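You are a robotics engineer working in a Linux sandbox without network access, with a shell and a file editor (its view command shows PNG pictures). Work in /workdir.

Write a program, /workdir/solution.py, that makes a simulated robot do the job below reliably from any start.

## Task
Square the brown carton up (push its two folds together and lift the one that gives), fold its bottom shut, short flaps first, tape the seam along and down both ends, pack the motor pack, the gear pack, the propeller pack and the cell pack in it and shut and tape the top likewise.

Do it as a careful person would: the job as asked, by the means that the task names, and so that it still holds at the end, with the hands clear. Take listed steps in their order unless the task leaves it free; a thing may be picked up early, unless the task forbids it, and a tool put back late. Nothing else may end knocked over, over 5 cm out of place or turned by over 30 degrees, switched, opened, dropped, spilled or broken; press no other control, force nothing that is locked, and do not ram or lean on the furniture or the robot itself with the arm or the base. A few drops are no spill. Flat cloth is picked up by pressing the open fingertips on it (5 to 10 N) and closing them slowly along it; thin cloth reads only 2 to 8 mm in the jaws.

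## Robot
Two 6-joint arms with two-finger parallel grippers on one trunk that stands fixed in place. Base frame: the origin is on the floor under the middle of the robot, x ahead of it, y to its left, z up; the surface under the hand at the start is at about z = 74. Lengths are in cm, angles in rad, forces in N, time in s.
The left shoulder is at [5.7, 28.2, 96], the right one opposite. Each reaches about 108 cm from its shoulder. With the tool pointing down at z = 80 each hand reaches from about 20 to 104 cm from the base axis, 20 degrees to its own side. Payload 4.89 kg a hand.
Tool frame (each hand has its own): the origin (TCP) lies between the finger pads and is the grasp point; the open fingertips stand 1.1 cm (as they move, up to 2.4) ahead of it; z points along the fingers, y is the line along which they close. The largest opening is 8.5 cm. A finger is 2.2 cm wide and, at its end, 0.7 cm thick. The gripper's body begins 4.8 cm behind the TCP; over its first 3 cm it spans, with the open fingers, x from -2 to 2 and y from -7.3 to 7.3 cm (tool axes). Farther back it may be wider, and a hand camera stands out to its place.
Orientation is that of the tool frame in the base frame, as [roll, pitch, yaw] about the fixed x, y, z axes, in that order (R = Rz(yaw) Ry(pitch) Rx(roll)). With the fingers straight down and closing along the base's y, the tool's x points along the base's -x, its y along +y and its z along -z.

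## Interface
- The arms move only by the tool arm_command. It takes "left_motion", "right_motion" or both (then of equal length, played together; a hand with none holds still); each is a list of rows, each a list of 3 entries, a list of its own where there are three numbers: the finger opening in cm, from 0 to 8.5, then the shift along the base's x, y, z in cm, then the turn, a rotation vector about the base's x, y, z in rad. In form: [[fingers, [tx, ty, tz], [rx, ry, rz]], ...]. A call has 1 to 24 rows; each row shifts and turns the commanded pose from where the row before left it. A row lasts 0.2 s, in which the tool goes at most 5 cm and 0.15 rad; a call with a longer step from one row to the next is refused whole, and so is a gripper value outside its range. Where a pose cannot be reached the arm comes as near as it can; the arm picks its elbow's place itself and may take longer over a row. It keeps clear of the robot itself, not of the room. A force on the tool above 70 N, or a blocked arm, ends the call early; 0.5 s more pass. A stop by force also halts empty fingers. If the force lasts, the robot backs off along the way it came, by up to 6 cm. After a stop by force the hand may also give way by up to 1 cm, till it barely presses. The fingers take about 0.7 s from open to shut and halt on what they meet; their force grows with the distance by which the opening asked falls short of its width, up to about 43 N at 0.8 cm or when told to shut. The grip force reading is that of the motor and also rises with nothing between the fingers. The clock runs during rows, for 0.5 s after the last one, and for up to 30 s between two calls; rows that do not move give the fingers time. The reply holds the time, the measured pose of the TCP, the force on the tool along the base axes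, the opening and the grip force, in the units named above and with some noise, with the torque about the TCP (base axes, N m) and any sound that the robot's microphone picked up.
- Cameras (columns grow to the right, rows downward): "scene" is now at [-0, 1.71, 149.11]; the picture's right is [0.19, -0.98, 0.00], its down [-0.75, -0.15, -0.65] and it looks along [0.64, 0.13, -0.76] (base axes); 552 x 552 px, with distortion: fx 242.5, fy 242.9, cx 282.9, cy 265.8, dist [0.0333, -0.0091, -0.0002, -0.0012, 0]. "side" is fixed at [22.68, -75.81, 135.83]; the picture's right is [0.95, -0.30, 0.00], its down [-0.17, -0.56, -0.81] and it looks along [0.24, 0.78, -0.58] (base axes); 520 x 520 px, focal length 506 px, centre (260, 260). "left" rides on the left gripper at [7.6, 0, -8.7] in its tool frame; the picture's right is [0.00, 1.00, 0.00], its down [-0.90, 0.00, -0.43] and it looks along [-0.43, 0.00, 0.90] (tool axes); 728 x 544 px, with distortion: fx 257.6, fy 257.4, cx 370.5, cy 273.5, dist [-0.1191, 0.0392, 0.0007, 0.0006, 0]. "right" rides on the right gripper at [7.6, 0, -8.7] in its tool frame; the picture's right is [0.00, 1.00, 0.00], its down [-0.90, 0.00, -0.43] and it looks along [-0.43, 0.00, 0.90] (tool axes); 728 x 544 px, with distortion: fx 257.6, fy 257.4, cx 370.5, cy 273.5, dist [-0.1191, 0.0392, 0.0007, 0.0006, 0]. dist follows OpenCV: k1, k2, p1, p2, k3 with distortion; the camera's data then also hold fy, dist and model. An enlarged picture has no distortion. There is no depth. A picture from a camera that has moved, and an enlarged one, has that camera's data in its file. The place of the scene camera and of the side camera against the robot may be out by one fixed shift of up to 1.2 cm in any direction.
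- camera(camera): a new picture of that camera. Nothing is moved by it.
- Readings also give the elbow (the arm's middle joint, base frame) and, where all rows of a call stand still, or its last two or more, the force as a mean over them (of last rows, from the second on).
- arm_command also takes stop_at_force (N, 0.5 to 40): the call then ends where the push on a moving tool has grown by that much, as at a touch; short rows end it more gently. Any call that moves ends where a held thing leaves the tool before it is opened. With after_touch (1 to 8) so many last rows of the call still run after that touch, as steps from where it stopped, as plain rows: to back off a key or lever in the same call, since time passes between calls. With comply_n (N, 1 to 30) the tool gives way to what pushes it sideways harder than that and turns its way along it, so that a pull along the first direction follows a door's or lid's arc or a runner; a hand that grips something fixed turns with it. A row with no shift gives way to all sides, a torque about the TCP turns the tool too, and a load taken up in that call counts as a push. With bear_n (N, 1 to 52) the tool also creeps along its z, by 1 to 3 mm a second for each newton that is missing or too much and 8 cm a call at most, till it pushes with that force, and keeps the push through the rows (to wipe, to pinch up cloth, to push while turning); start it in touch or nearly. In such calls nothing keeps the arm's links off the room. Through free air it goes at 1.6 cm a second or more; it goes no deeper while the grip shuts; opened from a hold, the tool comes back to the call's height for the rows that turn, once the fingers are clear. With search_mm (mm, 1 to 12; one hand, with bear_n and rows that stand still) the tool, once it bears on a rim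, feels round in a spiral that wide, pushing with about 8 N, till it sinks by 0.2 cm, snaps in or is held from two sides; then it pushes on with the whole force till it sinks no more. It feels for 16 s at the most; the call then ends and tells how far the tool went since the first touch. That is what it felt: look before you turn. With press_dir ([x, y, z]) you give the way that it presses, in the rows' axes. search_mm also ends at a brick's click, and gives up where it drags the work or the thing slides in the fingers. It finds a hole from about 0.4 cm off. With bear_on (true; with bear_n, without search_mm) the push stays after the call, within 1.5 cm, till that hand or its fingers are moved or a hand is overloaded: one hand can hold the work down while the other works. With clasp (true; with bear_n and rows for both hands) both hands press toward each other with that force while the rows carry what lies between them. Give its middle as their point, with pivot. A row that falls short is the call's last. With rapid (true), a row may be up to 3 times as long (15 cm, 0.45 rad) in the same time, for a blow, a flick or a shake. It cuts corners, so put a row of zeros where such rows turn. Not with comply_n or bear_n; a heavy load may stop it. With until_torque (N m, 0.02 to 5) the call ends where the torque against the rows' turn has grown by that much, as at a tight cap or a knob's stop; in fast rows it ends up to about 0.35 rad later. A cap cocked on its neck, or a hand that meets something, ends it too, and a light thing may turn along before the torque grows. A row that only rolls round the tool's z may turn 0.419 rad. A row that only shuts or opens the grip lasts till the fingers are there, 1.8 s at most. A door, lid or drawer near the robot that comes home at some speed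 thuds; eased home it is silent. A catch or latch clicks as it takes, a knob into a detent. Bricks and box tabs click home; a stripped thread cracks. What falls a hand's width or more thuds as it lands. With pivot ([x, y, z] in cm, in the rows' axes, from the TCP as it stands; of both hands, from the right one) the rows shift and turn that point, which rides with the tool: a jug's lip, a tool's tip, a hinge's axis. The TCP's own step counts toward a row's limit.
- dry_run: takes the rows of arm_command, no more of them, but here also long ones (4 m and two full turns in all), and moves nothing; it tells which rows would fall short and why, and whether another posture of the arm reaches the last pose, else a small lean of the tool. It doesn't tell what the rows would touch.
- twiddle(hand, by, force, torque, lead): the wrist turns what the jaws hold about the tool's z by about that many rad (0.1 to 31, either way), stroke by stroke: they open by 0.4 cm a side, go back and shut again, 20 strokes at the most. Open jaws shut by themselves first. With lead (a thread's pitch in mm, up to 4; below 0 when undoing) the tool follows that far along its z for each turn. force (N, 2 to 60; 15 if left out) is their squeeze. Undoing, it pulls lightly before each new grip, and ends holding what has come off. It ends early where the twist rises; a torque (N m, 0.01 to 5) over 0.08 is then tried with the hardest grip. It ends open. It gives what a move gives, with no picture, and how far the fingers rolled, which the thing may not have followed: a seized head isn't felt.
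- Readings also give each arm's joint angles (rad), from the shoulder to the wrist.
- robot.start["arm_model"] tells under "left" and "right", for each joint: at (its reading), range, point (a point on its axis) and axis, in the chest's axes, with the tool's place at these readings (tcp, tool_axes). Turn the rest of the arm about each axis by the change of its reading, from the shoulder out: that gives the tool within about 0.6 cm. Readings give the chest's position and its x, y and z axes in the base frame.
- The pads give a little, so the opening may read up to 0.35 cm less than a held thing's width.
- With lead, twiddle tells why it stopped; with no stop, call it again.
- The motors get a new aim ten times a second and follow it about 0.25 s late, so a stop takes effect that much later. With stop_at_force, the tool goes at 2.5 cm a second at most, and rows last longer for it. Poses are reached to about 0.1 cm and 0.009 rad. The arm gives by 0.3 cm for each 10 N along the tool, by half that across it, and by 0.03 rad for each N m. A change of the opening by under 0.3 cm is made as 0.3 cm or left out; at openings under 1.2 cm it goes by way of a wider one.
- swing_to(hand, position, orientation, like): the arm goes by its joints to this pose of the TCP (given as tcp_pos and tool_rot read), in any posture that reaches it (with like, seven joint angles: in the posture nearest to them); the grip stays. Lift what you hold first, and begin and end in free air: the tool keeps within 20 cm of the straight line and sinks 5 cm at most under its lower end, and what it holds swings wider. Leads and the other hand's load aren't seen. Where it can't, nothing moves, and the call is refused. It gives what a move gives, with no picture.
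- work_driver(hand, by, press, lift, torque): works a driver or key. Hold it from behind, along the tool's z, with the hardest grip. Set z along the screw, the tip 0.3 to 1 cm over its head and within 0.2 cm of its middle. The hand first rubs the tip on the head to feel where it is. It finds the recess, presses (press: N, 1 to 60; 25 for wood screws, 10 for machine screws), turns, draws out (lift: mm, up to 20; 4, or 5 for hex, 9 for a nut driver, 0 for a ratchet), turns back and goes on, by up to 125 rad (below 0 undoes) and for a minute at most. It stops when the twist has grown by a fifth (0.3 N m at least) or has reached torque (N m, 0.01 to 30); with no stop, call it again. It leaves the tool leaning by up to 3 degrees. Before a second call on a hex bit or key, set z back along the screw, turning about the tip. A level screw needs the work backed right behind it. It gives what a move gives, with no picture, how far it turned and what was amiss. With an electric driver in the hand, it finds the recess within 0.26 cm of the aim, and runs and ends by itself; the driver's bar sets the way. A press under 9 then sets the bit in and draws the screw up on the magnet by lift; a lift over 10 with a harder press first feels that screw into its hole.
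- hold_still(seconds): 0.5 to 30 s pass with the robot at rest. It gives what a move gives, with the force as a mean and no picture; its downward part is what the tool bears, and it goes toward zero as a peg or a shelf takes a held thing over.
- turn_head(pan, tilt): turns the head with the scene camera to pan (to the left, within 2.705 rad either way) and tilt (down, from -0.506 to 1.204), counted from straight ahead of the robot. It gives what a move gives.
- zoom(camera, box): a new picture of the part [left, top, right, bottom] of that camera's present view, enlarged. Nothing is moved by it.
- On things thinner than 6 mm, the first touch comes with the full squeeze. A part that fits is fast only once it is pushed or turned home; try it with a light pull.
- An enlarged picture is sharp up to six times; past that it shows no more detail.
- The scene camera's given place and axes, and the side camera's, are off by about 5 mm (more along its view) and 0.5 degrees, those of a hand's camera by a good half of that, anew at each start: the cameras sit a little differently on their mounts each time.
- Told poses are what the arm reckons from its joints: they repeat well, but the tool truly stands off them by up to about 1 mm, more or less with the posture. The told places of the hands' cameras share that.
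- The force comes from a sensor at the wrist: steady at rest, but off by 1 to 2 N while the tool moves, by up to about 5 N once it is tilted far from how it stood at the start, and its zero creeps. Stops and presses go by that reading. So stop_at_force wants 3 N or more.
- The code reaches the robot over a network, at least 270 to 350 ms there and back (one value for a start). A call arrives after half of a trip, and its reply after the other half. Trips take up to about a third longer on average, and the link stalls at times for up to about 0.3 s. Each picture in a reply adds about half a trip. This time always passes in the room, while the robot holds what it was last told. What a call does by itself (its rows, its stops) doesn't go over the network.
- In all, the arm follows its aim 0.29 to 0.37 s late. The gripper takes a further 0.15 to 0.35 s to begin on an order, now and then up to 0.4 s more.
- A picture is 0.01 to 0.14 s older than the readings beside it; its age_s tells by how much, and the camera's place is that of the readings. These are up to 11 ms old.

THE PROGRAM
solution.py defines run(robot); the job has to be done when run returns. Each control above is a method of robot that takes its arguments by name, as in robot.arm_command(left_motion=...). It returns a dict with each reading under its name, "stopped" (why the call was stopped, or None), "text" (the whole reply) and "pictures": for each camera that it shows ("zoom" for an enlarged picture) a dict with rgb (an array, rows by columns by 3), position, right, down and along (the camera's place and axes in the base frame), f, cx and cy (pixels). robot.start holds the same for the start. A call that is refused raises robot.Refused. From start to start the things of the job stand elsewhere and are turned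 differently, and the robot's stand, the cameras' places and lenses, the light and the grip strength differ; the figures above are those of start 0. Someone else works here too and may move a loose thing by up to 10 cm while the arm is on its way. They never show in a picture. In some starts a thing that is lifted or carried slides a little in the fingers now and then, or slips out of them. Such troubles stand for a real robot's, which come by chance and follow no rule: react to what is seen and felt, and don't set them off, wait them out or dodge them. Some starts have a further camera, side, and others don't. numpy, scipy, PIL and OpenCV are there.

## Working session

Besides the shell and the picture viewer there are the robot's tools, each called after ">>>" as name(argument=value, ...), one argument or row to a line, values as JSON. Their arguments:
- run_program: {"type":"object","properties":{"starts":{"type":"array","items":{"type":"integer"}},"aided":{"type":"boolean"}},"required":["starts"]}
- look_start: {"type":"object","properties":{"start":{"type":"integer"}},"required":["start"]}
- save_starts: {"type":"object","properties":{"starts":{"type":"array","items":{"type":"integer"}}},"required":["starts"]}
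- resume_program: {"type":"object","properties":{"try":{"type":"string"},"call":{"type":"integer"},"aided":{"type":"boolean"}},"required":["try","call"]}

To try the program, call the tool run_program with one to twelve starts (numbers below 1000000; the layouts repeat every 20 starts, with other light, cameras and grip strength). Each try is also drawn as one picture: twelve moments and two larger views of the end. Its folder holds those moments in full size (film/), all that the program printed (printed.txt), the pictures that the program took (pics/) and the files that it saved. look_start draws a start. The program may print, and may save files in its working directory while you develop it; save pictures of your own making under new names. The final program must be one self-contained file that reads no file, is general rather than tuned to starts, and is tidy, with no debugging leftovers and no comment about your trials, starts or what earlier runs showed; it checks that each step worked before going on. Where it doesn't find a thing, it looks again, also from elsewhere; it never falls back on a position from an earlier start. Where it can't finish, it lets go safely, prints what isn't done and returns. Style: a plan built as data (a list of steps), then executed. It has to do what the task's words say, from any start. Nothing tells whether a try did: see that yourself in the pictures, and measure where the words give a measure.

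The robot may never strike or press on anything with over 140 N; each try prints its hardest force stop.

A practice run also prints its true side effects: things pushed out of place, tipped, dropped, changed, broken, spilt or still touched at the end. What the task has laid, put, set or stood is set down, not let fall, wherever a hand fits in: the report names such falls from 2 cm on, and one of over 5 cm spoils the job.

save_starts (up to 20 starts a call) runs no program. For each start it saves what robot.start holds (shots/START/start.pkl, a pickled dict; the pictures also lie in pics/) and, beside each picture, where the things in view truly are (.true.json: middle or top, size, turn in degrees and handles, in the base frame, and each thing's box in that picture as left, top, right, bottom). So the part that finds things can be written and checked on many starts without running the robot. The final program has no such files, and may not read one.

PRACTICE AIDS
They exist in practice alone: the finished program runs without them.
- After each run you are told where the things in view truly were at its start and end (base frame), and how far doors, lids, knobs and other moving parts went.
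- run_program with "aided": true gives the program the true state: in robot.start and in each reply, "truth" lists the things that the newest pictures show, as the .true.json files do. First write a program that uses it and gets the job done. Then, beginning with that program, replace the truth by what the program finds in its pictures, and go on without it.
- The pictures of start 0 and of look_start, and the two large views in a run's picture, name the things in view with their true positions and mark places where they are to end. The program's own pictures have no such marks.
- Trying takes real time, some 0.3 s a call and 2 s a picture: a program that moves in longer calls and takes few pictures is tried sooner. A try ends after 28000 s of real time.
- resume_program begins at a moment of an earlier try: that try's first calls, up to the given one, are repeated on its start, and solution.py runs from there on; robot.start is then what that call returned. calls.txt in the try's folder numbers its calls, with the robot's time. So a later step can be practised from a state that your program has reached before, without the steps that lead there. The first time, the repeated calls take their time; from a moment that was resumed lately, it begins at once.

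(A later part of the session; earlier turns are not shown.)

```bash
cd /workdir; sed -n 331,620p src/d_job.py
```

```text
    def make_room(self):
        """Slides the flat carton to a better place if the hands could not square it up and lift it where it lies."""
        def room_at(x, y, yaw, *settings):
            flat = self.carton.at(place(x, y, yaw))
            return np.append(self.squaring_room(flat.pose, *settings), self.standing_room(flat))

        def legs_for():
            attitudes, _ = search(lambda *attitudes: room_along(sliding_legs(self.carton.pose, goal, attitudes).values(),
                                                                HOME, self.fixtures()), (125, 25, 215, 25), (25, 10) * 2, 4, 20)
            return sliding_legs(self.carton.pose, goal, attitudes)

        arms = self.arms
        _, room = self.room_to_square(self.carton.pose)
        if room > 1:
            return
        settings, better = search(room_at, (*spot_of(self.places["turning"]), 15, *USUAL_GRIPS), (4, 5, 10, 5, *GRIP_SPREAD))
        if better < room + 0.5:
            return
        goal = place(*settings[:3])
        legs = self.approach(legs_for, self.see_carton)
        arms.follow(legs["near"])
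        unloaded = {hand: arms.force(hand) for hand in HANDS}
        arms.follow(legs["down"], 0.6)
        for hand in HANDS:
            arms.press(hand, 6, unloaded[hand])
        deeper = {hand: arms.keys[hand][0][2, 3] - legs["slide"][hand][0][0][2, 3] for hand in HANDS}
        arms.follow({hand: [raised(key, deeper[hand]) for key in legs["slide"][hand]] for hand in HANDS}, 1.2)
        self.carton = self.carton.at(goal)
        arms.follow(legs["leave"])

    def square_up(self):
        def legs_for():
            lean, room = self.room_to_square(self.carton.pose)
            if room < -1.5:
                raise Failure("there is no room where it lies")
            return squaring_legs(self.carton.pose, lean)

        legs = self.approach(legs_for, self.see_carton)
        for name, step in (("above", 3), ("down", 2.5), ("squeeze", 0.5), ("lift", 0.6), ("raise", 1.3),
                           ("make room", 4), ("overbend", 1.5), ("ease", 1.2)):
            self.arms.follow(legs[name], step)
        self.carton = Carton(self.carton.pose, 0)

    def carry(self, where, quarters):
        arms, pose = self.arms, self.places[where]

        def legs_for():
            start, end = self.carton, self.carton.at(pose, quarters)
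            grips, _ = search(lambda *grips: self.carrying_room(start, end, grips), USUAL_GRIPS, GRIP_SPREAD, 5, 24)
            return carry_legs(carry_bodies(start, end), grips)

        legs = self.approach(legs_for, self.see_carton)
        arms.follow(legs["beside"])
        free = {hand: arms.force(hand) for hand in HANDS}
        arms.follow(legs["near"], 1.0)
        arms.follow(legs["clasp"], 0.25)
        along = self.carton.pose[:3, 0]
        squeeze = min(END[hand] * (arms.force(hand) - free[hand]) @ along for hand in HANDS)
        if squeeze < 3:
            raise Failure("the hands found no carton between them")
        arms.follow(legs["carry"], 1.8, 0.1)
        self.carton = self.carton.at(pose, quarters)
        arms.follow(legs["let go"], 0.5)
        arms.follow(legs["leave"], 3)

    # ---- folding

    def fold_short_flaps(self, folds):
        """So many pairs of flaps stay folded from before."""
        arms = self.arms
        if self.carton.folds > folds:
            self.carton = self.carton.folded(folds + AJAR)
        legs = self.approach(lambda: short_flap_legs(self.carton.pose, self.carton.height), self.see_carton)
        arms.follow(legs["above"])
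        unloaded = arms.force("left")
        self.carton = self.carton.folded(folds + 1)
        for name, step in (("down", 2.5), ("fold", 0.9), ("take over", 1.0)):
            arms.follow(legs[name], step)
        arms.press("left", 7, unloaded)
        arms.follow(legs["leave"])
        self.carton = self.carton.at(self.carton.pose @ CREEP[self.carton.height])

    def fold_long_flaps(self):
        arms = self.arms
        legs = self.approach(lambda: long_flap_legs(self.carton.pose, self.carton.height), lambda: self.see_carton(["right"]))
        for name, step in (("first above", 3), ("first", 0.7), ("make room", 3), ("first down", 0.8)):
            arms.follow(legs[name], step)
        self.unloaded = arms.force("left")
        arms.follow(legs["second"], 0.8)
        arms.follow(legs["leave"])
        arms.press("left", 12, self.unloaded)
        self.carton = self.carton.folded(self.carton.folds + 1)

    # ---- taping

    def see_grasp(self):
        """Looks at how the gun sits in the fingers now."""
        grasp, fit = grasp_seen(self.views("right")[0], self.arms.pose("right"), self.grasp)
        if fit < 0.35:
            raise Failure("the gun does not sit in the fingers as it should")
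        self.grasp, self.arms.loads["right"] = grasp, gun_load(grasp)

    def see_seam(self):
        if self.arms.holds("right"):
            self.lay_gun_down()
        self.see_carton(["right"], np.linalg.norm(difference(self.carton.pose, self.arms.pose("right"))[0][:2]) > 15)

    def take_gun(self):
        arms, top = self.arms, top_of(self.carton.pose, self.carton.height)

        def room_of(lean, *standing):
            grasp = gun_grasp(lean)
            return np.append(self.standing_up_room(self.things[GUN], grasp, self.carton, arms.keys, *standing),
                             room_along(taping_outline(top, grasp), arms.keys, self.fixtures(gun=False),
                                        {"right": gun_load(grasp)}))

        def legs_for():
            (lean, *standing), _ = search(room_of, USUAL_GUN, GUN_SPREAD, 5, 24)
            self.grasp = gun_grasp(lean)
            key = self.things[GUN] @ self.grasp, 6.0
            return {"above": {"right": [raised((key[0], OPEN), 9)]}, "near": {"right": [raised(key, 7)]},
                    "down": {"right": [key]}, "up": {"right": standing_keys(self.things[GUN], self.grasp, *standing)}}

        legs = self.approach(legs_for, lambda: self.see_thing(GUN, "right"))
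        arms.follow(legs["near"])
        if arms.follow(legs["down"], 0.5, stop_at_force=10):
            raise Failure("the fingers met something on their way to the gun's handle")
        arms.grip("right", 0)
        if not 1.6 < arms.width("right") < 2.8:
            raise Failure("the fingers did not close on the gun's handle")
        self.see_grasp()
        self.places.setdefault(GUN, arms.pose("right") @ np.linalg.inv(self.grasp))
        self.places[GUN] = place(*spot_of(self.places[GUN]))
        arms.follow(legs["up"], 2, 0.1)
        arms.follow({"right": [raised(arms.keys["right"], 3)]})

    def lay_gun_down(self):
        arms, home = self.arms, self.places[GUN]
        standing, _ = search(lambda *standing: self.standing_up_room(home, self.grasp, self.carton, arms.keys, *standing),
                             USUAL_GUN[1:], GUN_SPREAD[1:], 4, 20)
        self.travel({"right": raised(standing_keys(home, self.grasp, *standing)[-1], 3)}, 3, 0.1)
        try:
            self.see_grasp()
            doubt = 0
        except Failure:
            doubt = 9    # the gun is levelled this much higher, and the table then rights it in the fingers
        way = standing_keys(home, self.grasp, *standing)
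        arms.follow({"right": [raised(key, doubt) for key in way[::-1]] + way[:1]}, 2, 0.1)
        arms.follow({"right": [(shift(z=-0.2) @ home @ self.grasp, 0.0)]}, 0.3, stop_at_force=8)
        arms.release("right", 6)
        self.things[GUN] = home
        arms.follow({"right": [raised((arms.keys["right"][0], OPEN), 9)]})

    def put_gun_back(self):
        """Fetches it first if it lies out of its place."""
        for _ in range(3):
            if self.arms.holds("right"):
                self.lay_gun_down()
            self.see_thing(GUN, "right")
            by, turn = difference(self.places[GUN] @ shift(9), self.things[GUN] @ shift(9))
            if np.linalg.norm(by) < 2.5 and np.linalg.norm(turn) < 0.2:
                return
            self.take_gun()
        raise Failure("the tape gun does not stay in its place")

    def hold_flaps(self, hold):
        arms = self.arms
        if self.unloaded is None:
            self.travel({"left": raised(hold, 4)})
        arms.follow({"left": [raised(arms.keys["left"], 2.5), raised(hold, 2.5), raised(hold, 0.5)]}, 2.5)
        self.unloaded = arms.force("left")
        arms.follow({"left": [raised(hold, -0.2)]}, 0.4)
        arms.press("left", 8, self.unloaded)

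    def tape(self):
        arms, top = self.arms, top_of(self.carton.pose, self.carton.height)
        if self.unloaded is None:
            self.hold_flaps(seam_hold_key(top))
        self.travel({"right": taping_key(top, self.grasp, 14, 4, 87)}, 3, 0.1)
        self.see_grasp()
        roller = Roller(arms, top, self.grasp)
        roller.move((14, 3, 90), (WALL + 1.2, -TAPE_LEG, 95), step=2.5)
        arms.press("left", 12, self.unloaded)
        roller.tape_wall(1, -TAPE_LEG, -0.6, 95)
        roller.climb()
        arms.press("left", 8, self.unloaded)
        roller.tape_top((9.2, 89), (7.6, 87), (6, 86))
        self.hold_flaps(lane_hold_key(top))
        roller.tape_top((4, 79), (2, 73), (-1, 70), (-4, 67), (-7, 57), (-9.8, 47))
        height = roller.at[1]
        arms.press("left", 13, self.unloaded)
        roller.move((-11.3, height + 0.2, 45), (-12.4, height - 0.1, 40), (-WALL - 1.4, 0.2, 36), (-WALL - 1.4, -1.2, 35))
        roller.tape_wall(-1, -1.2, -TAPE_LEG, 35)
        roller.cut()
        arms.follow({"left": [raised(arms.keys["left"], 2), raised(backed(arms.keys["left"], 8), 6)]})
        self.unloaded = None

    def check_tape(self):
        """Each hand looks at its half of the seam and at its end wall. The tape is redder than the card, or it gleams."""
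        top = top_of(self.carton.pose, self.carton.height)
        for hand in HANDS:
            end = END[hand]
            view, = self.go_and_view([hand], carried(top, vec(16 * end, 0, -1)), 24, [yaw_of(top) + 90 - 90 * end], 12, 12)
            top = top_of(self.carton.find([view], 3, 8, 0.8, 0.15)[0], self.carton.height)
            for part, points in (("seam", [(end * x, 0, 0) for x in (1, 3.5, 6, 8.5)]),
                                 ("end", [(end * 10.7, 0, -z) for z in (2.2, 3.1, 4)])):
                left, *lane, right = (view.shades(carried(top, np.array(points) + Y * y)) for y in (-5, -1.2, 0, 1.2, 5))
                redder, brighter = (np.array(lane) - (left + right) / 2).transpose(1, 0, 2)
                if np.any((redder + np.maximum(0, brighter) > 0.08).sum(0) < 2):
                    raise Failure(f"the tape is missing on the {hand} {part}")

    # ---- packing

    def find_packs(self):
        self.see_carton()
        tray = self.things["tray"]
        views = self.go_and_view(["left"], tray[:3, 3], 36, [180], 0)
        for name in PACKS:
            self.things[name], _ = LOOKS[name].find(views, tray, 20, 90, 1)

    def pack(self, name, end, under):
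        arms, (_, length, width, height) = self.arms, PACKS[name]
        grasp = pack_grasp(height, width, height - 1)
        floor = 2 * BOARD + (PACKS[under][3] if under else 0)

        def legs_for():
            keys = [(self.things[name] @ shift(z=0.4) @ spin("z", turn) @ grasp, width + 2) for turn in (0, 180)]
            key = max(keys, key=lambda key: merit(room_along([{"left": [key, raised(key, 10)]}], arms.keys, self.fixtures()[:1]))
                      - np.linalg.norm(difference(key[0], laid[0])[1]) / 3)
            return {"above": {"left": [raised(key, 10)]}, "near": {"left": [raised(key, 4)]}, "down": {"left": [key]}}

        if arms.holds("left"):
            self.set_pack_down()
        laid = self.carton.pose @ shift(4.6 * end, 0, floor) @ spin("z", 90 + 90 * end) @ grasp, width - 0.4
        legs = self.approach(legs_for, lambda: self.see_thing(name, "left"))
        arms.follow(legs["near"])
        if arms.follow(legs["down"], 0.5, stop_at_force=6) and apart(arms.pose("left"), legs["down"]["left"][0][0], 0) > 0.6:
            raise Failure(f"the fingers met something on their way to the {name}")
        arms.grip("left", width - 0.4)
        if arms.width("left") < width - 0.25:
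            raise Failure(f"the fingers did not close on the {name}")
        self.picked_at = arms.keys["left"]
        arms.loads["left"] = np.array([[x, 0, grasp[2, 3] - height / 2, 2.4] for x in (-2, 2)])
        arms.follow({"left": [raised(arms.keys["left"], 6)]}, 3)
        self.travel({"left": raised(laid, 20 - floor)})
        arms.follow({"left": [raised(laid, 3.5)]}, 3)
        arms.follow({"left": [raised(laid, -0.3)]}, 0.4, stop_at_force=4)
        arms.release("left", width + 0.9)
        arms.follow({"left": [raised(arms.keys["left"], 19 - floor)]}, 4)

    # ---- after a failure, and at the end

    def withdraw(self, hands):
        """Opens the hands that hold nothing, and takes them up and away from the work."""
        arms = self.arms
        arms.resume_from_reading(HANDS)
        for hand in hands:
            if hand == "left":
                self.unloaded = None
            if not arms.holds(hand):
                arms.grip(hand, min(OPEN, arms.width(hand) + 1.5))
        arms.follow({hand: [raised(backed(arms.keys[hand], 1.5), 1.5), raised(backed(arms.keys[hand], 4), 9)] for hand in hands}, 2)

    def set_pack_down(self):
        """Takes the pack in the left hand back to where it was picked up."""
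        arms = self.arms
        self.travel({"left": raised(self.picked_at, 6)})
        arms.follow({"left": [raised(self.picked_at, -0.3)]}, 0.4, stop_at_force=4)
        arms.release("left", min(OPEN, arms.width("left") + 2))
        arms.follow({"left": [raised(arms.keys["left"], 8)]})

    def let_go(self):
        for hand, put_down in (("right", self.lay_gun_down), ("left", self.set_pack_down)):
            if self.arms.holds(hand):
                put_down()
        self.withdraw(HANDS)

    def go_home(self):
        self.travel(HOME)
```

```bash
cd /workdir; ls runs | tail -30; ls runs/063_start72 runs/063_start72/*; head -c 5000 runs/063_start72/printed.txt; cat dev/tail.py; cat dev/build.py
```

```text
058_start19
058_start7
059_start10
060_start20
060_start21
060_start23
060_start24
060_start26
060_start27
060_start28
060_start29
060_start31
060_start34
060_start39
060_start45
061_start50
061_start53
062_start50
063_start60
063_start61
063_start63
063_start64
063_start65
063_start66
063_start68
063_start69
063_start72
063_start74
063_start76
063_start78
runs/063_start72/calls.txt
runs/063_start72/film.png
runs/063_start72/printed.txt
runs/063_start72/see009.pkl
runs/063_start72/see021.pkl
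runs/063_start72/see024.pkl
runs/063_start72/see030.pkl
runs/063_start72/see033.pkl
runs/063_start72/see039.pkl
runs/063_start72/see042.pkl
runs/063_start72/solution.py
runs/063_start72/state1.txt
runs/063_start72/state2.txt
runs/063_start72/state3.txt
runs/063_start72/state3_17.txt
runs/063_start72/state3_27.txt
runs/063_start72/state3_36.txt

runs/063_start72:
calls.txt
film
film.png
pics
printed.txt
see009.pkl
see021.pkl
see024.pkl
see030.pkl
see033.pkl
see039.pkl
see042.pkl
solution.py
state1.txt
state2.txt
state3.txt
state3_17.txt
state3_27.txt
state3_36.txt

runs/063_start72/film:
00_0s.png
01_8s.png
02_38s.png
03_51s.png
04_56s.png
05_71s.png
06_78s.png
07_93s.png
08_98s.png
09_114s.png
10_121s.png
11_134s.png

runs/063_start72/pics:
000_left.json
000_left.png
000_right.json
000_right.png
000_scene.json
000_scene.png
000_side.json
000_side.png
005_scene.json
005_scene.png
006_left.json
006_left.png
007_right.json
007_right.png
010_left.json
010_left.png
011_right.json
011_right.png
027_left.json
027_left.png
028_right.json
028_right.png
031_left.json
031_left.png
032_right.json
032_right.png
039_left.json
039_left.png
040_right.json
040_right.png
043_left.json
043_left.png
044_right.json
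044_right.png
051_left.json
051_left.png
052_right.json
052_right.png
054_left.json
054_left.png
055_right.json
055_right.png
#0 find the things @0 0s
  calibrate [0.04 0.   0.36] 0.76
  calibrate [-0.2  -0.04 -0.32] 0.71
#1 choose where to work @6 7s
  search choose_places [ 51. -27.  48.  33.   1.  -3.] room 2.2 at 5
  search choose_places [ 52. -30.  48.  26.   1. -10.] room 2.2 at 5
  search choose_places [ 55. -28.  89.  31. -12.  33.  10.  32. -12.  33.  10.] room 2.3 at 22
#2 make room round the flat carton @6 7s
#3 square the carton up @6 7s
  9 carton None,0 moved [0.6 -0.1 -0.1] fit 0.32 err [-0.2 0.6 -0.0] bw=178
Could not square the carton up: a move was stopped in row 24 (left hand): the force on the tool passed its limit at 81 N (the readings are from after the stop); the commanded pose is now the measured one.
#2 make room round the flat carton @17 62s
#3 square the carton up @17 62s
  21 carton None,0 moved [4.7 -7.9 7.5] fit 0.21 err [10.7 -7.9 8.5] bw=178
  24 carton None,0 moved [-4.9 -0.4 4.1] fit 0.12 err [1.0 -0.7 5.1] bw=178
  24 carton None,0 moved [10.7 -7.2 9.5] fit 0.15 err [16.7 -7.2 10.4] bw=178
Could not square the carton up: the carton is not to be seen as it should be.
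#2 make room round the flat carton @27 87s
#3 square the carton up @27 87s
  30 carton None,0 moved [5.1 -7.5 6.3] fit 0.19 err [11.1 -7.5 7.2] bw=178
  33 carton None,0 moved [-4.8 -1.1 3.0] fit 0.12 err [1.1 -1.3 4.0] bw=178
  33 carton None,0 moved [10.8 -7.2 9.6] fit 0.15 err [16.8 -7.2 10.6] bw=178
Could not square the carton up: the carton is not to be seen as it should be.
#2 make room round the flat carton @36 108s
#3 square the carton up @36 108s
  39 carton None,0 moved [5.0 -7.4 7.5] fit 0.20 err [11.0 -7.5 8.5] bw=178
  42 carton None,0 moved [-4.7 -0.3 4.9] fit 0.13 err [1.2 -0.6 5.9] bw=178
  42 carton None,0 moved [10.9 -7.3 10.2] fit 0.15 err [16.9 -7.3 11.2] bw=178
Could not square the carton up: the carton is not to be seen as it should be.
Not done: square the carton up; turn it bottom up; set it down to work on; fold the bottom's short flaps; fold the bottom's long flaps; see where the bottom's seam lies; take the tape gun for the bottom; tape the bottom; put the tape gun back after the bottom; check the bottom's tape; take the carton to where it can be turned; lay it on its side; stand it upright; set it down to pack; find the packs; pack the motor pack; pack the gear pack; pack the propeller pack; pack the cell pack; fold the top's short flaps; fold the top's long flaps; see where the top's seam lies; take the tape gun for the top; tape the top; put the tape gun back after the top; check the top's tape; take the hands clear.
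END @48 134s
                                                                                                                                                                                                                                                                                                                                                                                                                                                                                                                                                                                                                                                                                                                                                                                                                                                                                                                                                                                                                                                                                                                                                                                                                                                                                                                                                                                                                                                                                                                                                            


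# ================= development tail
import os, pickle, base64, time, traceback, inspect
np.set_printoptions(precision=2, suppress=True, linewidth=200)
class Proxy:
    def __init__(s, robot, n):
        s.r, s.n, s.start, s.Refused, s.T, s.clock = robot, n, robot.start, robot.Refused, {}, robot.start.get('clock', 0)
    def __getattr__(s, name):
        f = getattr(s.r, name)
        def call(**kw):
            r = f(**kw); s.n += 1; s.clock = r.get('clock', s.clock)
            for t in r.get('truth') or []: s.T[t['name'].replace('brown carton ', '')] = dict(t, n=s.n)
            if name == 'arm_command' and VERBOSE:
                fr = [x for x in inspect.stack()[1:4] if x.function not in ('follow', 'grip')][0]
                o = f'  {s.n} {s.clock:.0f}s {fr.function}:{fr.frame.f_locals.get("name", fr.lineno)} r{max(len(v) for k, v in kw.items() if k.endswith("motion"))}'
                for h in HANDS:
                    f3 = np.array(r[h + "_wrist_force"]) @ (JOB.carton.pose[:3, :3] if JOB.carton else np.eye(3))
                    o += f' {h[0].upper() if h + "_motion" in kw else h[0]}[{f3[0]:.1f} {f3[1]:.1f} {f3[2]:.1f}]' + (f'w{r[h + "_gripper_width"]:.2f}' if h + '_motion' in kw else '')
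                if fr.function == 'move': o += ' ' + str(np.array(fr.frame.f_locals['stations'][-1], float))
                if r['stopped']: o += ' STOP ' + r['stopped'][11:60]
                o += ''.join(' ' + l for l in r['text'].splitlines() if l.startswith('heard'))
                if VERBOSE > 1 or r['stopped'] or 'heard' in o: print(o)
            return r
        return call
JOB = None; STEP = [0]
def fresh(): return {k: t for k, t in JOB.robot.T.items() if t['n'] > JOB.robot.n - 4}
def true_error(pose):
    T = fresh(); inv = np.linalg.inv(pose); o = ''
    for k, nm in (('brown carton', 'F'), ('back wall', 'B'), ('left wall', 'L'), ('right wall', 'R')):
        if k in T: o += f" {nm}{carried(inv, np.array(T[k]['centre'], float))}"
    if 'brown carton' in T: o += f" dyaw {(T['brown carton']['yaw'] - yaw_of(pose) + 90) % 180 - 90:.1f}"
    return o + ' ' + ' '.join(sorted(''.join(w[0] for w in k.split()) + f"={t['now']:.0f}" for k, t in T.items() if 'now' in t and abs(t['now']) > 3))
def true_pose(c):
    T = fresh(); f = T.get('brown carton')
    if not f: return None
    y0 = yaw_of(c.pose); yaw = y0 + (f['yaw'] - y0 + 90) % 180 - 90
    if c.turns is None: return place(*f['centre'][:2], yaw) @ shift(-7.5)
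    for a, b in (('left wall', 'right wall'), ('brown carton', 'back wall')):
        if a in T and b in T: return place(*(np.array(T[a]['centre'][:2]) + T[b]['centre'][:2]) / 2, yaw)
    return place(*f['centre'][:2], yaw) @ shift(-1.3 * (c.turns == 0), {1: -7.5, 3: 7.5}.get(c.turns, 0))
_init = View.__init__
def init(self, picture, balls=(), hulls=()):
    _init(self, picture, balls, hulls); self.raw = (dict(picture, rgb=cv2.imencode('.png', np.ascontiguousarray(picture['rgb']))[1]), balls, hulls)
View.__init__ = init
def dump(views, who, tp, a, k):
    c = JOB.carton
    pickle.dump(dict(views=[(dict(v.raw[0], position=v.position), *v.raw[1:]) for v in views], who=who, true=tp, T=fresh(), carton=c and (c.pose, c.turns, c.folds), args=a, kw=k, step=STEP[0], keys=JOB.arms.keys), open(f'see{JOB.robot.n:03d}.pkl', 'wb'))
def brief(v): return '[' + ' '.join(f'{x:.1f}' for x in v) + ']'
_cfind = Carton.find
def cfind(self, views, *a):
    pose, fit = _cfind(self, views, *a); tp = true_pose(self)
    print(f'  {JOB.robot.n} carton {self.turns},{self.folds} moved {brief(spot_of(np.linalg.inv(self.pose) @ pose))} fit {fit:.2f}' + ('' if tp is None else f' err {brief(spot_of(np.linalg.inv(tp) @ pose))} ' + true_error(pose).split('dyaw')[-1].split(' ', 2)[-1]))
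    dump(views, 'carton', tp, a, {})
    return (tp, 1.0) if CHEAT and tp is not None else (pose, fit)
Carton.find = cfind
_find = Look.find
def find(self, views, *a, **k):
    pose, fit = _find(self, views, *a, **k); fr = inspect.stack()[1]; who = fr.function; T = fresh()
    if who == '<genexpr>': return pose, fit
    name = fr.frame.f_locals.get("name", "") or next((k for k, l in LOOKS.items() if l is self), "")
    o = f'  {JOB.robot.n} {who} {name} {brief(spot_of(pose))} fit {fit:.2f}'
    if who == 'calibrate': o = f'  calibrate {(np.linalg.inv(a[0]) @ pose)[:3, 3]} {fit:.2f}'
    elif who != 'survey': dump(views, who + ' ' + name, None, a, k)
    if (name == GUN) and 'blue tape gun' in T:
        t = T['blue tape gun']; o += f" err {brief(spot_of(np.linalg.inv(pose) @ place(*t['centre'][:2], t['yaw']) @ shift(-9.45, -1.7)))}"
    if name in PACKS and name in T:
        t = T[name]; e = spot_of(np.linalg.inv(pose) @ place(*t['centre'][:2], t['yaw'])); e[2] = (e[2] + 90) % 180 - 90; o += f" err {brief(e)}"
    if who != 'survey' or VERBOSE > 1 or fit < 0.3: print(o)
    return pose, fit
Look.find = find
_gs = grasp_seen
def grasp_seen(view, tool, grasp):
    G, fit = _gs(view, tool, grasp); g = grasp @ np.linalg.inv(G); t = fresh().get('blue tape gun')
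    e = brief(carried(np.linalg.inv(tool @ np.linalg.inv(G)), np.array(t['centre'], float)) - (9.45, 1.7, 2.9)) if t else ''
    print(f'  {JOB.robot.n} grasp slide {carried(g, grasp[:3, 3])[0] - grasp[0, 3]:.1f} turn {np.degrees(np.arctan2(-g[2, 0], g[0, 0])):.1f} fit {fit:.2f} err {e}')
    return G, fit
_search = search
def search(room_of, *a, **k):
    s, m = _search(room_of, *a, **k)
    if m < 1 or inspect.stack()[1].function == 'choose_places': print(f'  search {inspect.stack()[1].function} {s.round(0)} room {m:.1f} at {room_of(*s).argmin()}')
    return s, m
def snap(job, size=50, at=None):
    c = job.robot.camera(camera='scene')['pictures']['scene'] if not hasattr(job, 'cam') else job.cam
    job.cam = {k: c[k] for k in ('position', 'right', 'down', 'along', 'f', 'cx', 'cy')}
    d = (job.carton.pose[:3, 3] + Z * 12 if at is None else at) - np.array(c['position']); zc = d @ c['along']
    u, v, k = c['cx'] + c['f'] * (d @ c['right']) / zc, c['cy'] + c['f'] * (d @ c['down']) / zc, c['f'] * size / 2 / zc
    job.robot.zoom(camera='scene', box=[int(max(0, u - k)), int(max(0, v - k)), int(min(551, u + k)), int(min(551, v + k))])
    print(f'  {job.robot.n} snap' + true_error(job.carton.pose))
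_run, _Job = run, Job
class Stop(BaseException): pass
def wrap(number, step):
    action = step.action
    def act(job, *a):
        if number < FIRST and not STEP[0]: return
        if number >= LAST: raise Stop
        STEP[0] = number; print(f'#{number} {step.what} @{job.robot.n} {job.robot.clock:.0f}s')
        try: action(job, *a)
        except Failure:
            if job.carton and VERBOSE: snap(job)
            raise
        if number in SNAPS: snap(job)
        st = {k: v for k, v in job.__dict__.items() if k not in ('robot', 'arms', 'carton', 'cam')}
        st.update(keys=job.arms.keys, loads=job.arms.loads, carton=(job.carton.pose, job.carton.turns, job.carton.folds))
        open(f'state{number + 1}' + ('_%d' % job.robot.n if os.path.exists(f'state{number + 1}.txt') else '') + '.txt', 'w').write(f'{job.robot.n} ' + base64.b64encode(pickle.dumps(st)).decode())
    step.action = act
def run(robot):
    global JOB, Job
    JOB = job = _Job(Proxy(robot, CALL)); Job = lambda robot: job
    if STATE:
        st = pickle.loads(base64.b64decode(STATE)); job.arms.keys, job.arms.loads = st.pop('keys'), st.pop('loads')
        c = st.pop('carton'); job.carton = Carton(c[0], c[1], c[2] or 0); job.__dict__.update(st)
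        for d in (job.things, job.places):
            if 'gun' in d: d[GUN] = d.pop('gun')
    for number, step in enumerate(PLAN): wrap(number, step)
    try: _run(job.robot)
    except Stop: pass
    except Exception: print(traceback.format_exc()[-900:])
    print(f'END @{job.robot.n} {job.robot.clock:.0f}s')
    if QUIET: print(' ' * 1500)
"""build.py final | dev [run=DIR] [first=N] [last=N] [v=N] [snaps=1,2] [extra=file]"""
import sys,glob
src=''.join(open(f).read() for f in sorted(glob.glob('/workdir/src/*.py')))
if sys.argv[1]=='dev':
    o=dict(a.split('=') for a in sys.argv[2:]); first=int(o.get('first',0)); call,state=0,''
    if first:
        f=glob.glob(f"/workdir/runs/{o['run']}*/**/state{first}.txt",recursive=True)[0]; call,state=open(f).read().split(); print('resume',f.split('/')[3],call)
    sn=o.get('snaps','')
    src+=open('/workdir/dev/tail.py').read()+f"\nQUIET={o.get('quiet',1)}\nCHEAT={o.get('cheat',0)}\nFIRST,LAST,CALL,VERBOSE,SNAPS,STATE={first},{o.get('last',99)},{call},{o.get('v',1)},{'range(2,99)' if sn=='all' else '['+sn+']'},{state!r}\n"
    if 'extra' in o: src+=open('/workdir/dev/'+o['extra']).read()
open('/workdir/solution.py','w').write(src); compile(src,'solution.py','exec')
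```

View /workdir/pics/m.png

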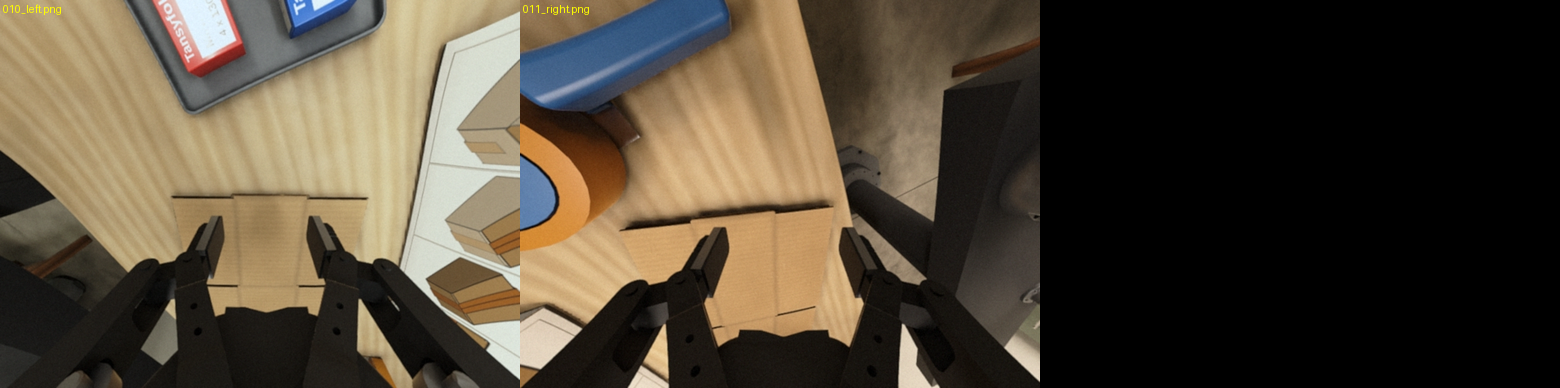

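```bash
cd /workdir; cat dev/mont.py; python3 dev/mont.py 2 760 runs/063_start72/film/02_38s.png runs/063_start72/film/03_51s.png runs/063_start72/film/04_56s.png runs/063_start72/film/05_71s.png; sed -n 8,20p runs/063_start72/calls.txt | cut -c1-200; grep -n "Could not" -B3 -A3 runs/063_start66/printed.txt | cut -c1-250 | head -20
```

```text
import sys
from PIL import Image, ImageDraw
def mont(files,out,cols=2,w=None):
    ims=[Image.open(f).convert('RGB') for f in files]
    if w: ims=[i.resize((w,int(i.height*w/i.width)),Image.LANCZOS) for i in ims]
    W=max(i.width for i in ims); H=max(i.height for i in ims)
    rows=(len(ims)+cols-1)//cols
    m=Image.new('RGB',(W*cols,H*rows))
    for k,(i,f) in enumerate(zip(ims,files)):
        ImageDraw.Draw(i).text((3,3),f.split('/')[-1],fill=(255,255,0))
        m.paste(i,((k%cols)*W,(k//cols)*H))
    m.save(out)
if __name__=='__main__':
    mont(sys.argv[3:],'/workdir/pics/m.png',int(sys.argv[1]),int(sys.argv[2]) or None)
8 38.3 s camera
9 39.1 s camera
10 43.1 s arm_command
11 44.9 s arm_command
12 46.9 s arm_command
13 50.6 s arm_command
14 56.2 s arm_command
15 58.4 s arm_command
16 60.0 s arm_command
17 62.3 s arm_command
18 71.2 s arm_command
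19 72.4 s arm_command
20 72.8 s camera
8-#2 make room round the flat carton @6 7s
9-#3 square the carton up @6 7s
10-  10 carton None,0 moved [0.4 0.0 -1.5] fit 0.33 err [-0.0 -0.1 -1.7] bw=178
11:Could not square the carton up: a move was stopped in row 12 (right hand): the force on the tool passed its limit at 85 N (the readings are from after the stop); the commanded pose is now the measured one.
12-#2 make room round the flat carton @18 60s
13-#3 square the carton up @18 60s
14-  21 carton None,0 moved [-1.0 0.1 -1.9] fit 0.33 err [0.2 -0.9 0.4] bw=178
--
27-  81 grasp slide 0.8 turn -0.3 fit 0.59 err [-0.1 0.0 -0.1]
28-#10 tape the bottom @83 230s
29-  86 SLIP in travel hand at [ 63.43 -60.06 104.09]
30:Could not tape the bottom: what the right hand held has slipped out.
31-GUN {'name': 'blue tape gun', 'centre': [50.8, -47.9, 78.9], 'size': [30.7, 12.5, 5.8], 'yaw': -50.0, 'tilt': 90, 'foot_top_z': [67.6, 90.3], 'handles': [[44.7, -40.8, 77.2]], 'n': 96} [53.9 -28.5 54.3]  F[-0.14 10.05 12.1 ] B[ 1.15 -5.28 12.1 ] R
32-GUN {'name': 'blue tape gun', 'centre': [50.8, -47.9, 78.9], 'size': [30.7, 12.5, 5.8], 'yaw': -50.0, 'tilt': 90, 'foot_top_z': [67.6, 90.3], 'handles': [[44.7, -40.8, 77.2]], 'n': 100}
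33-END @100 266s
```

View /workdir/pics/m.png

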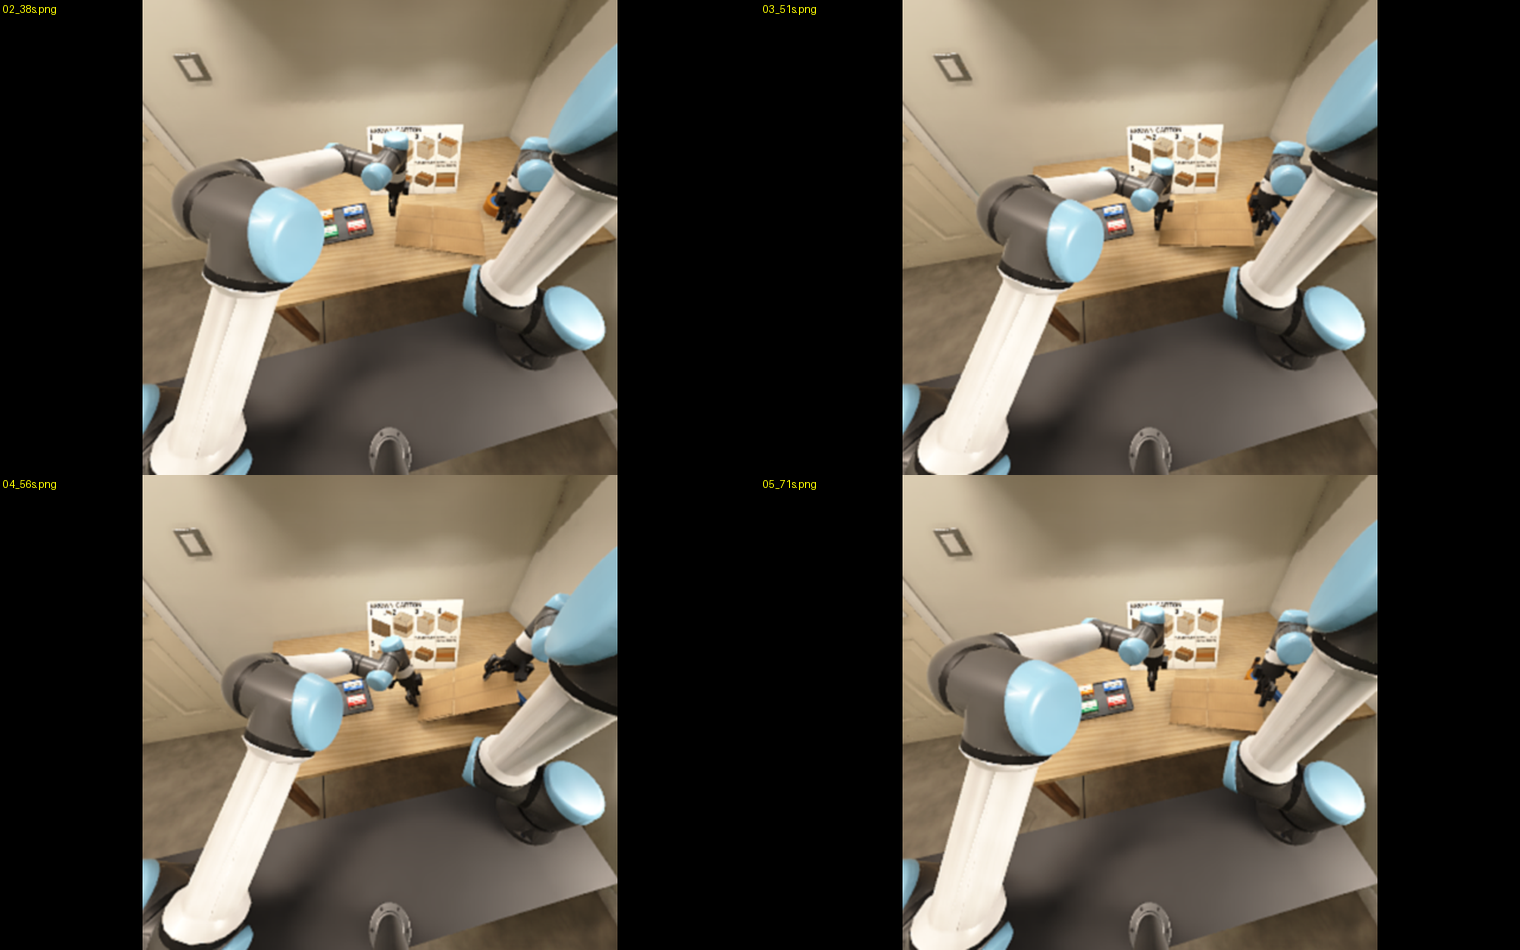

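```bash
cd /workdir; python3 dev/build.py dev last=4 v=2
```

```text
(no output)
```

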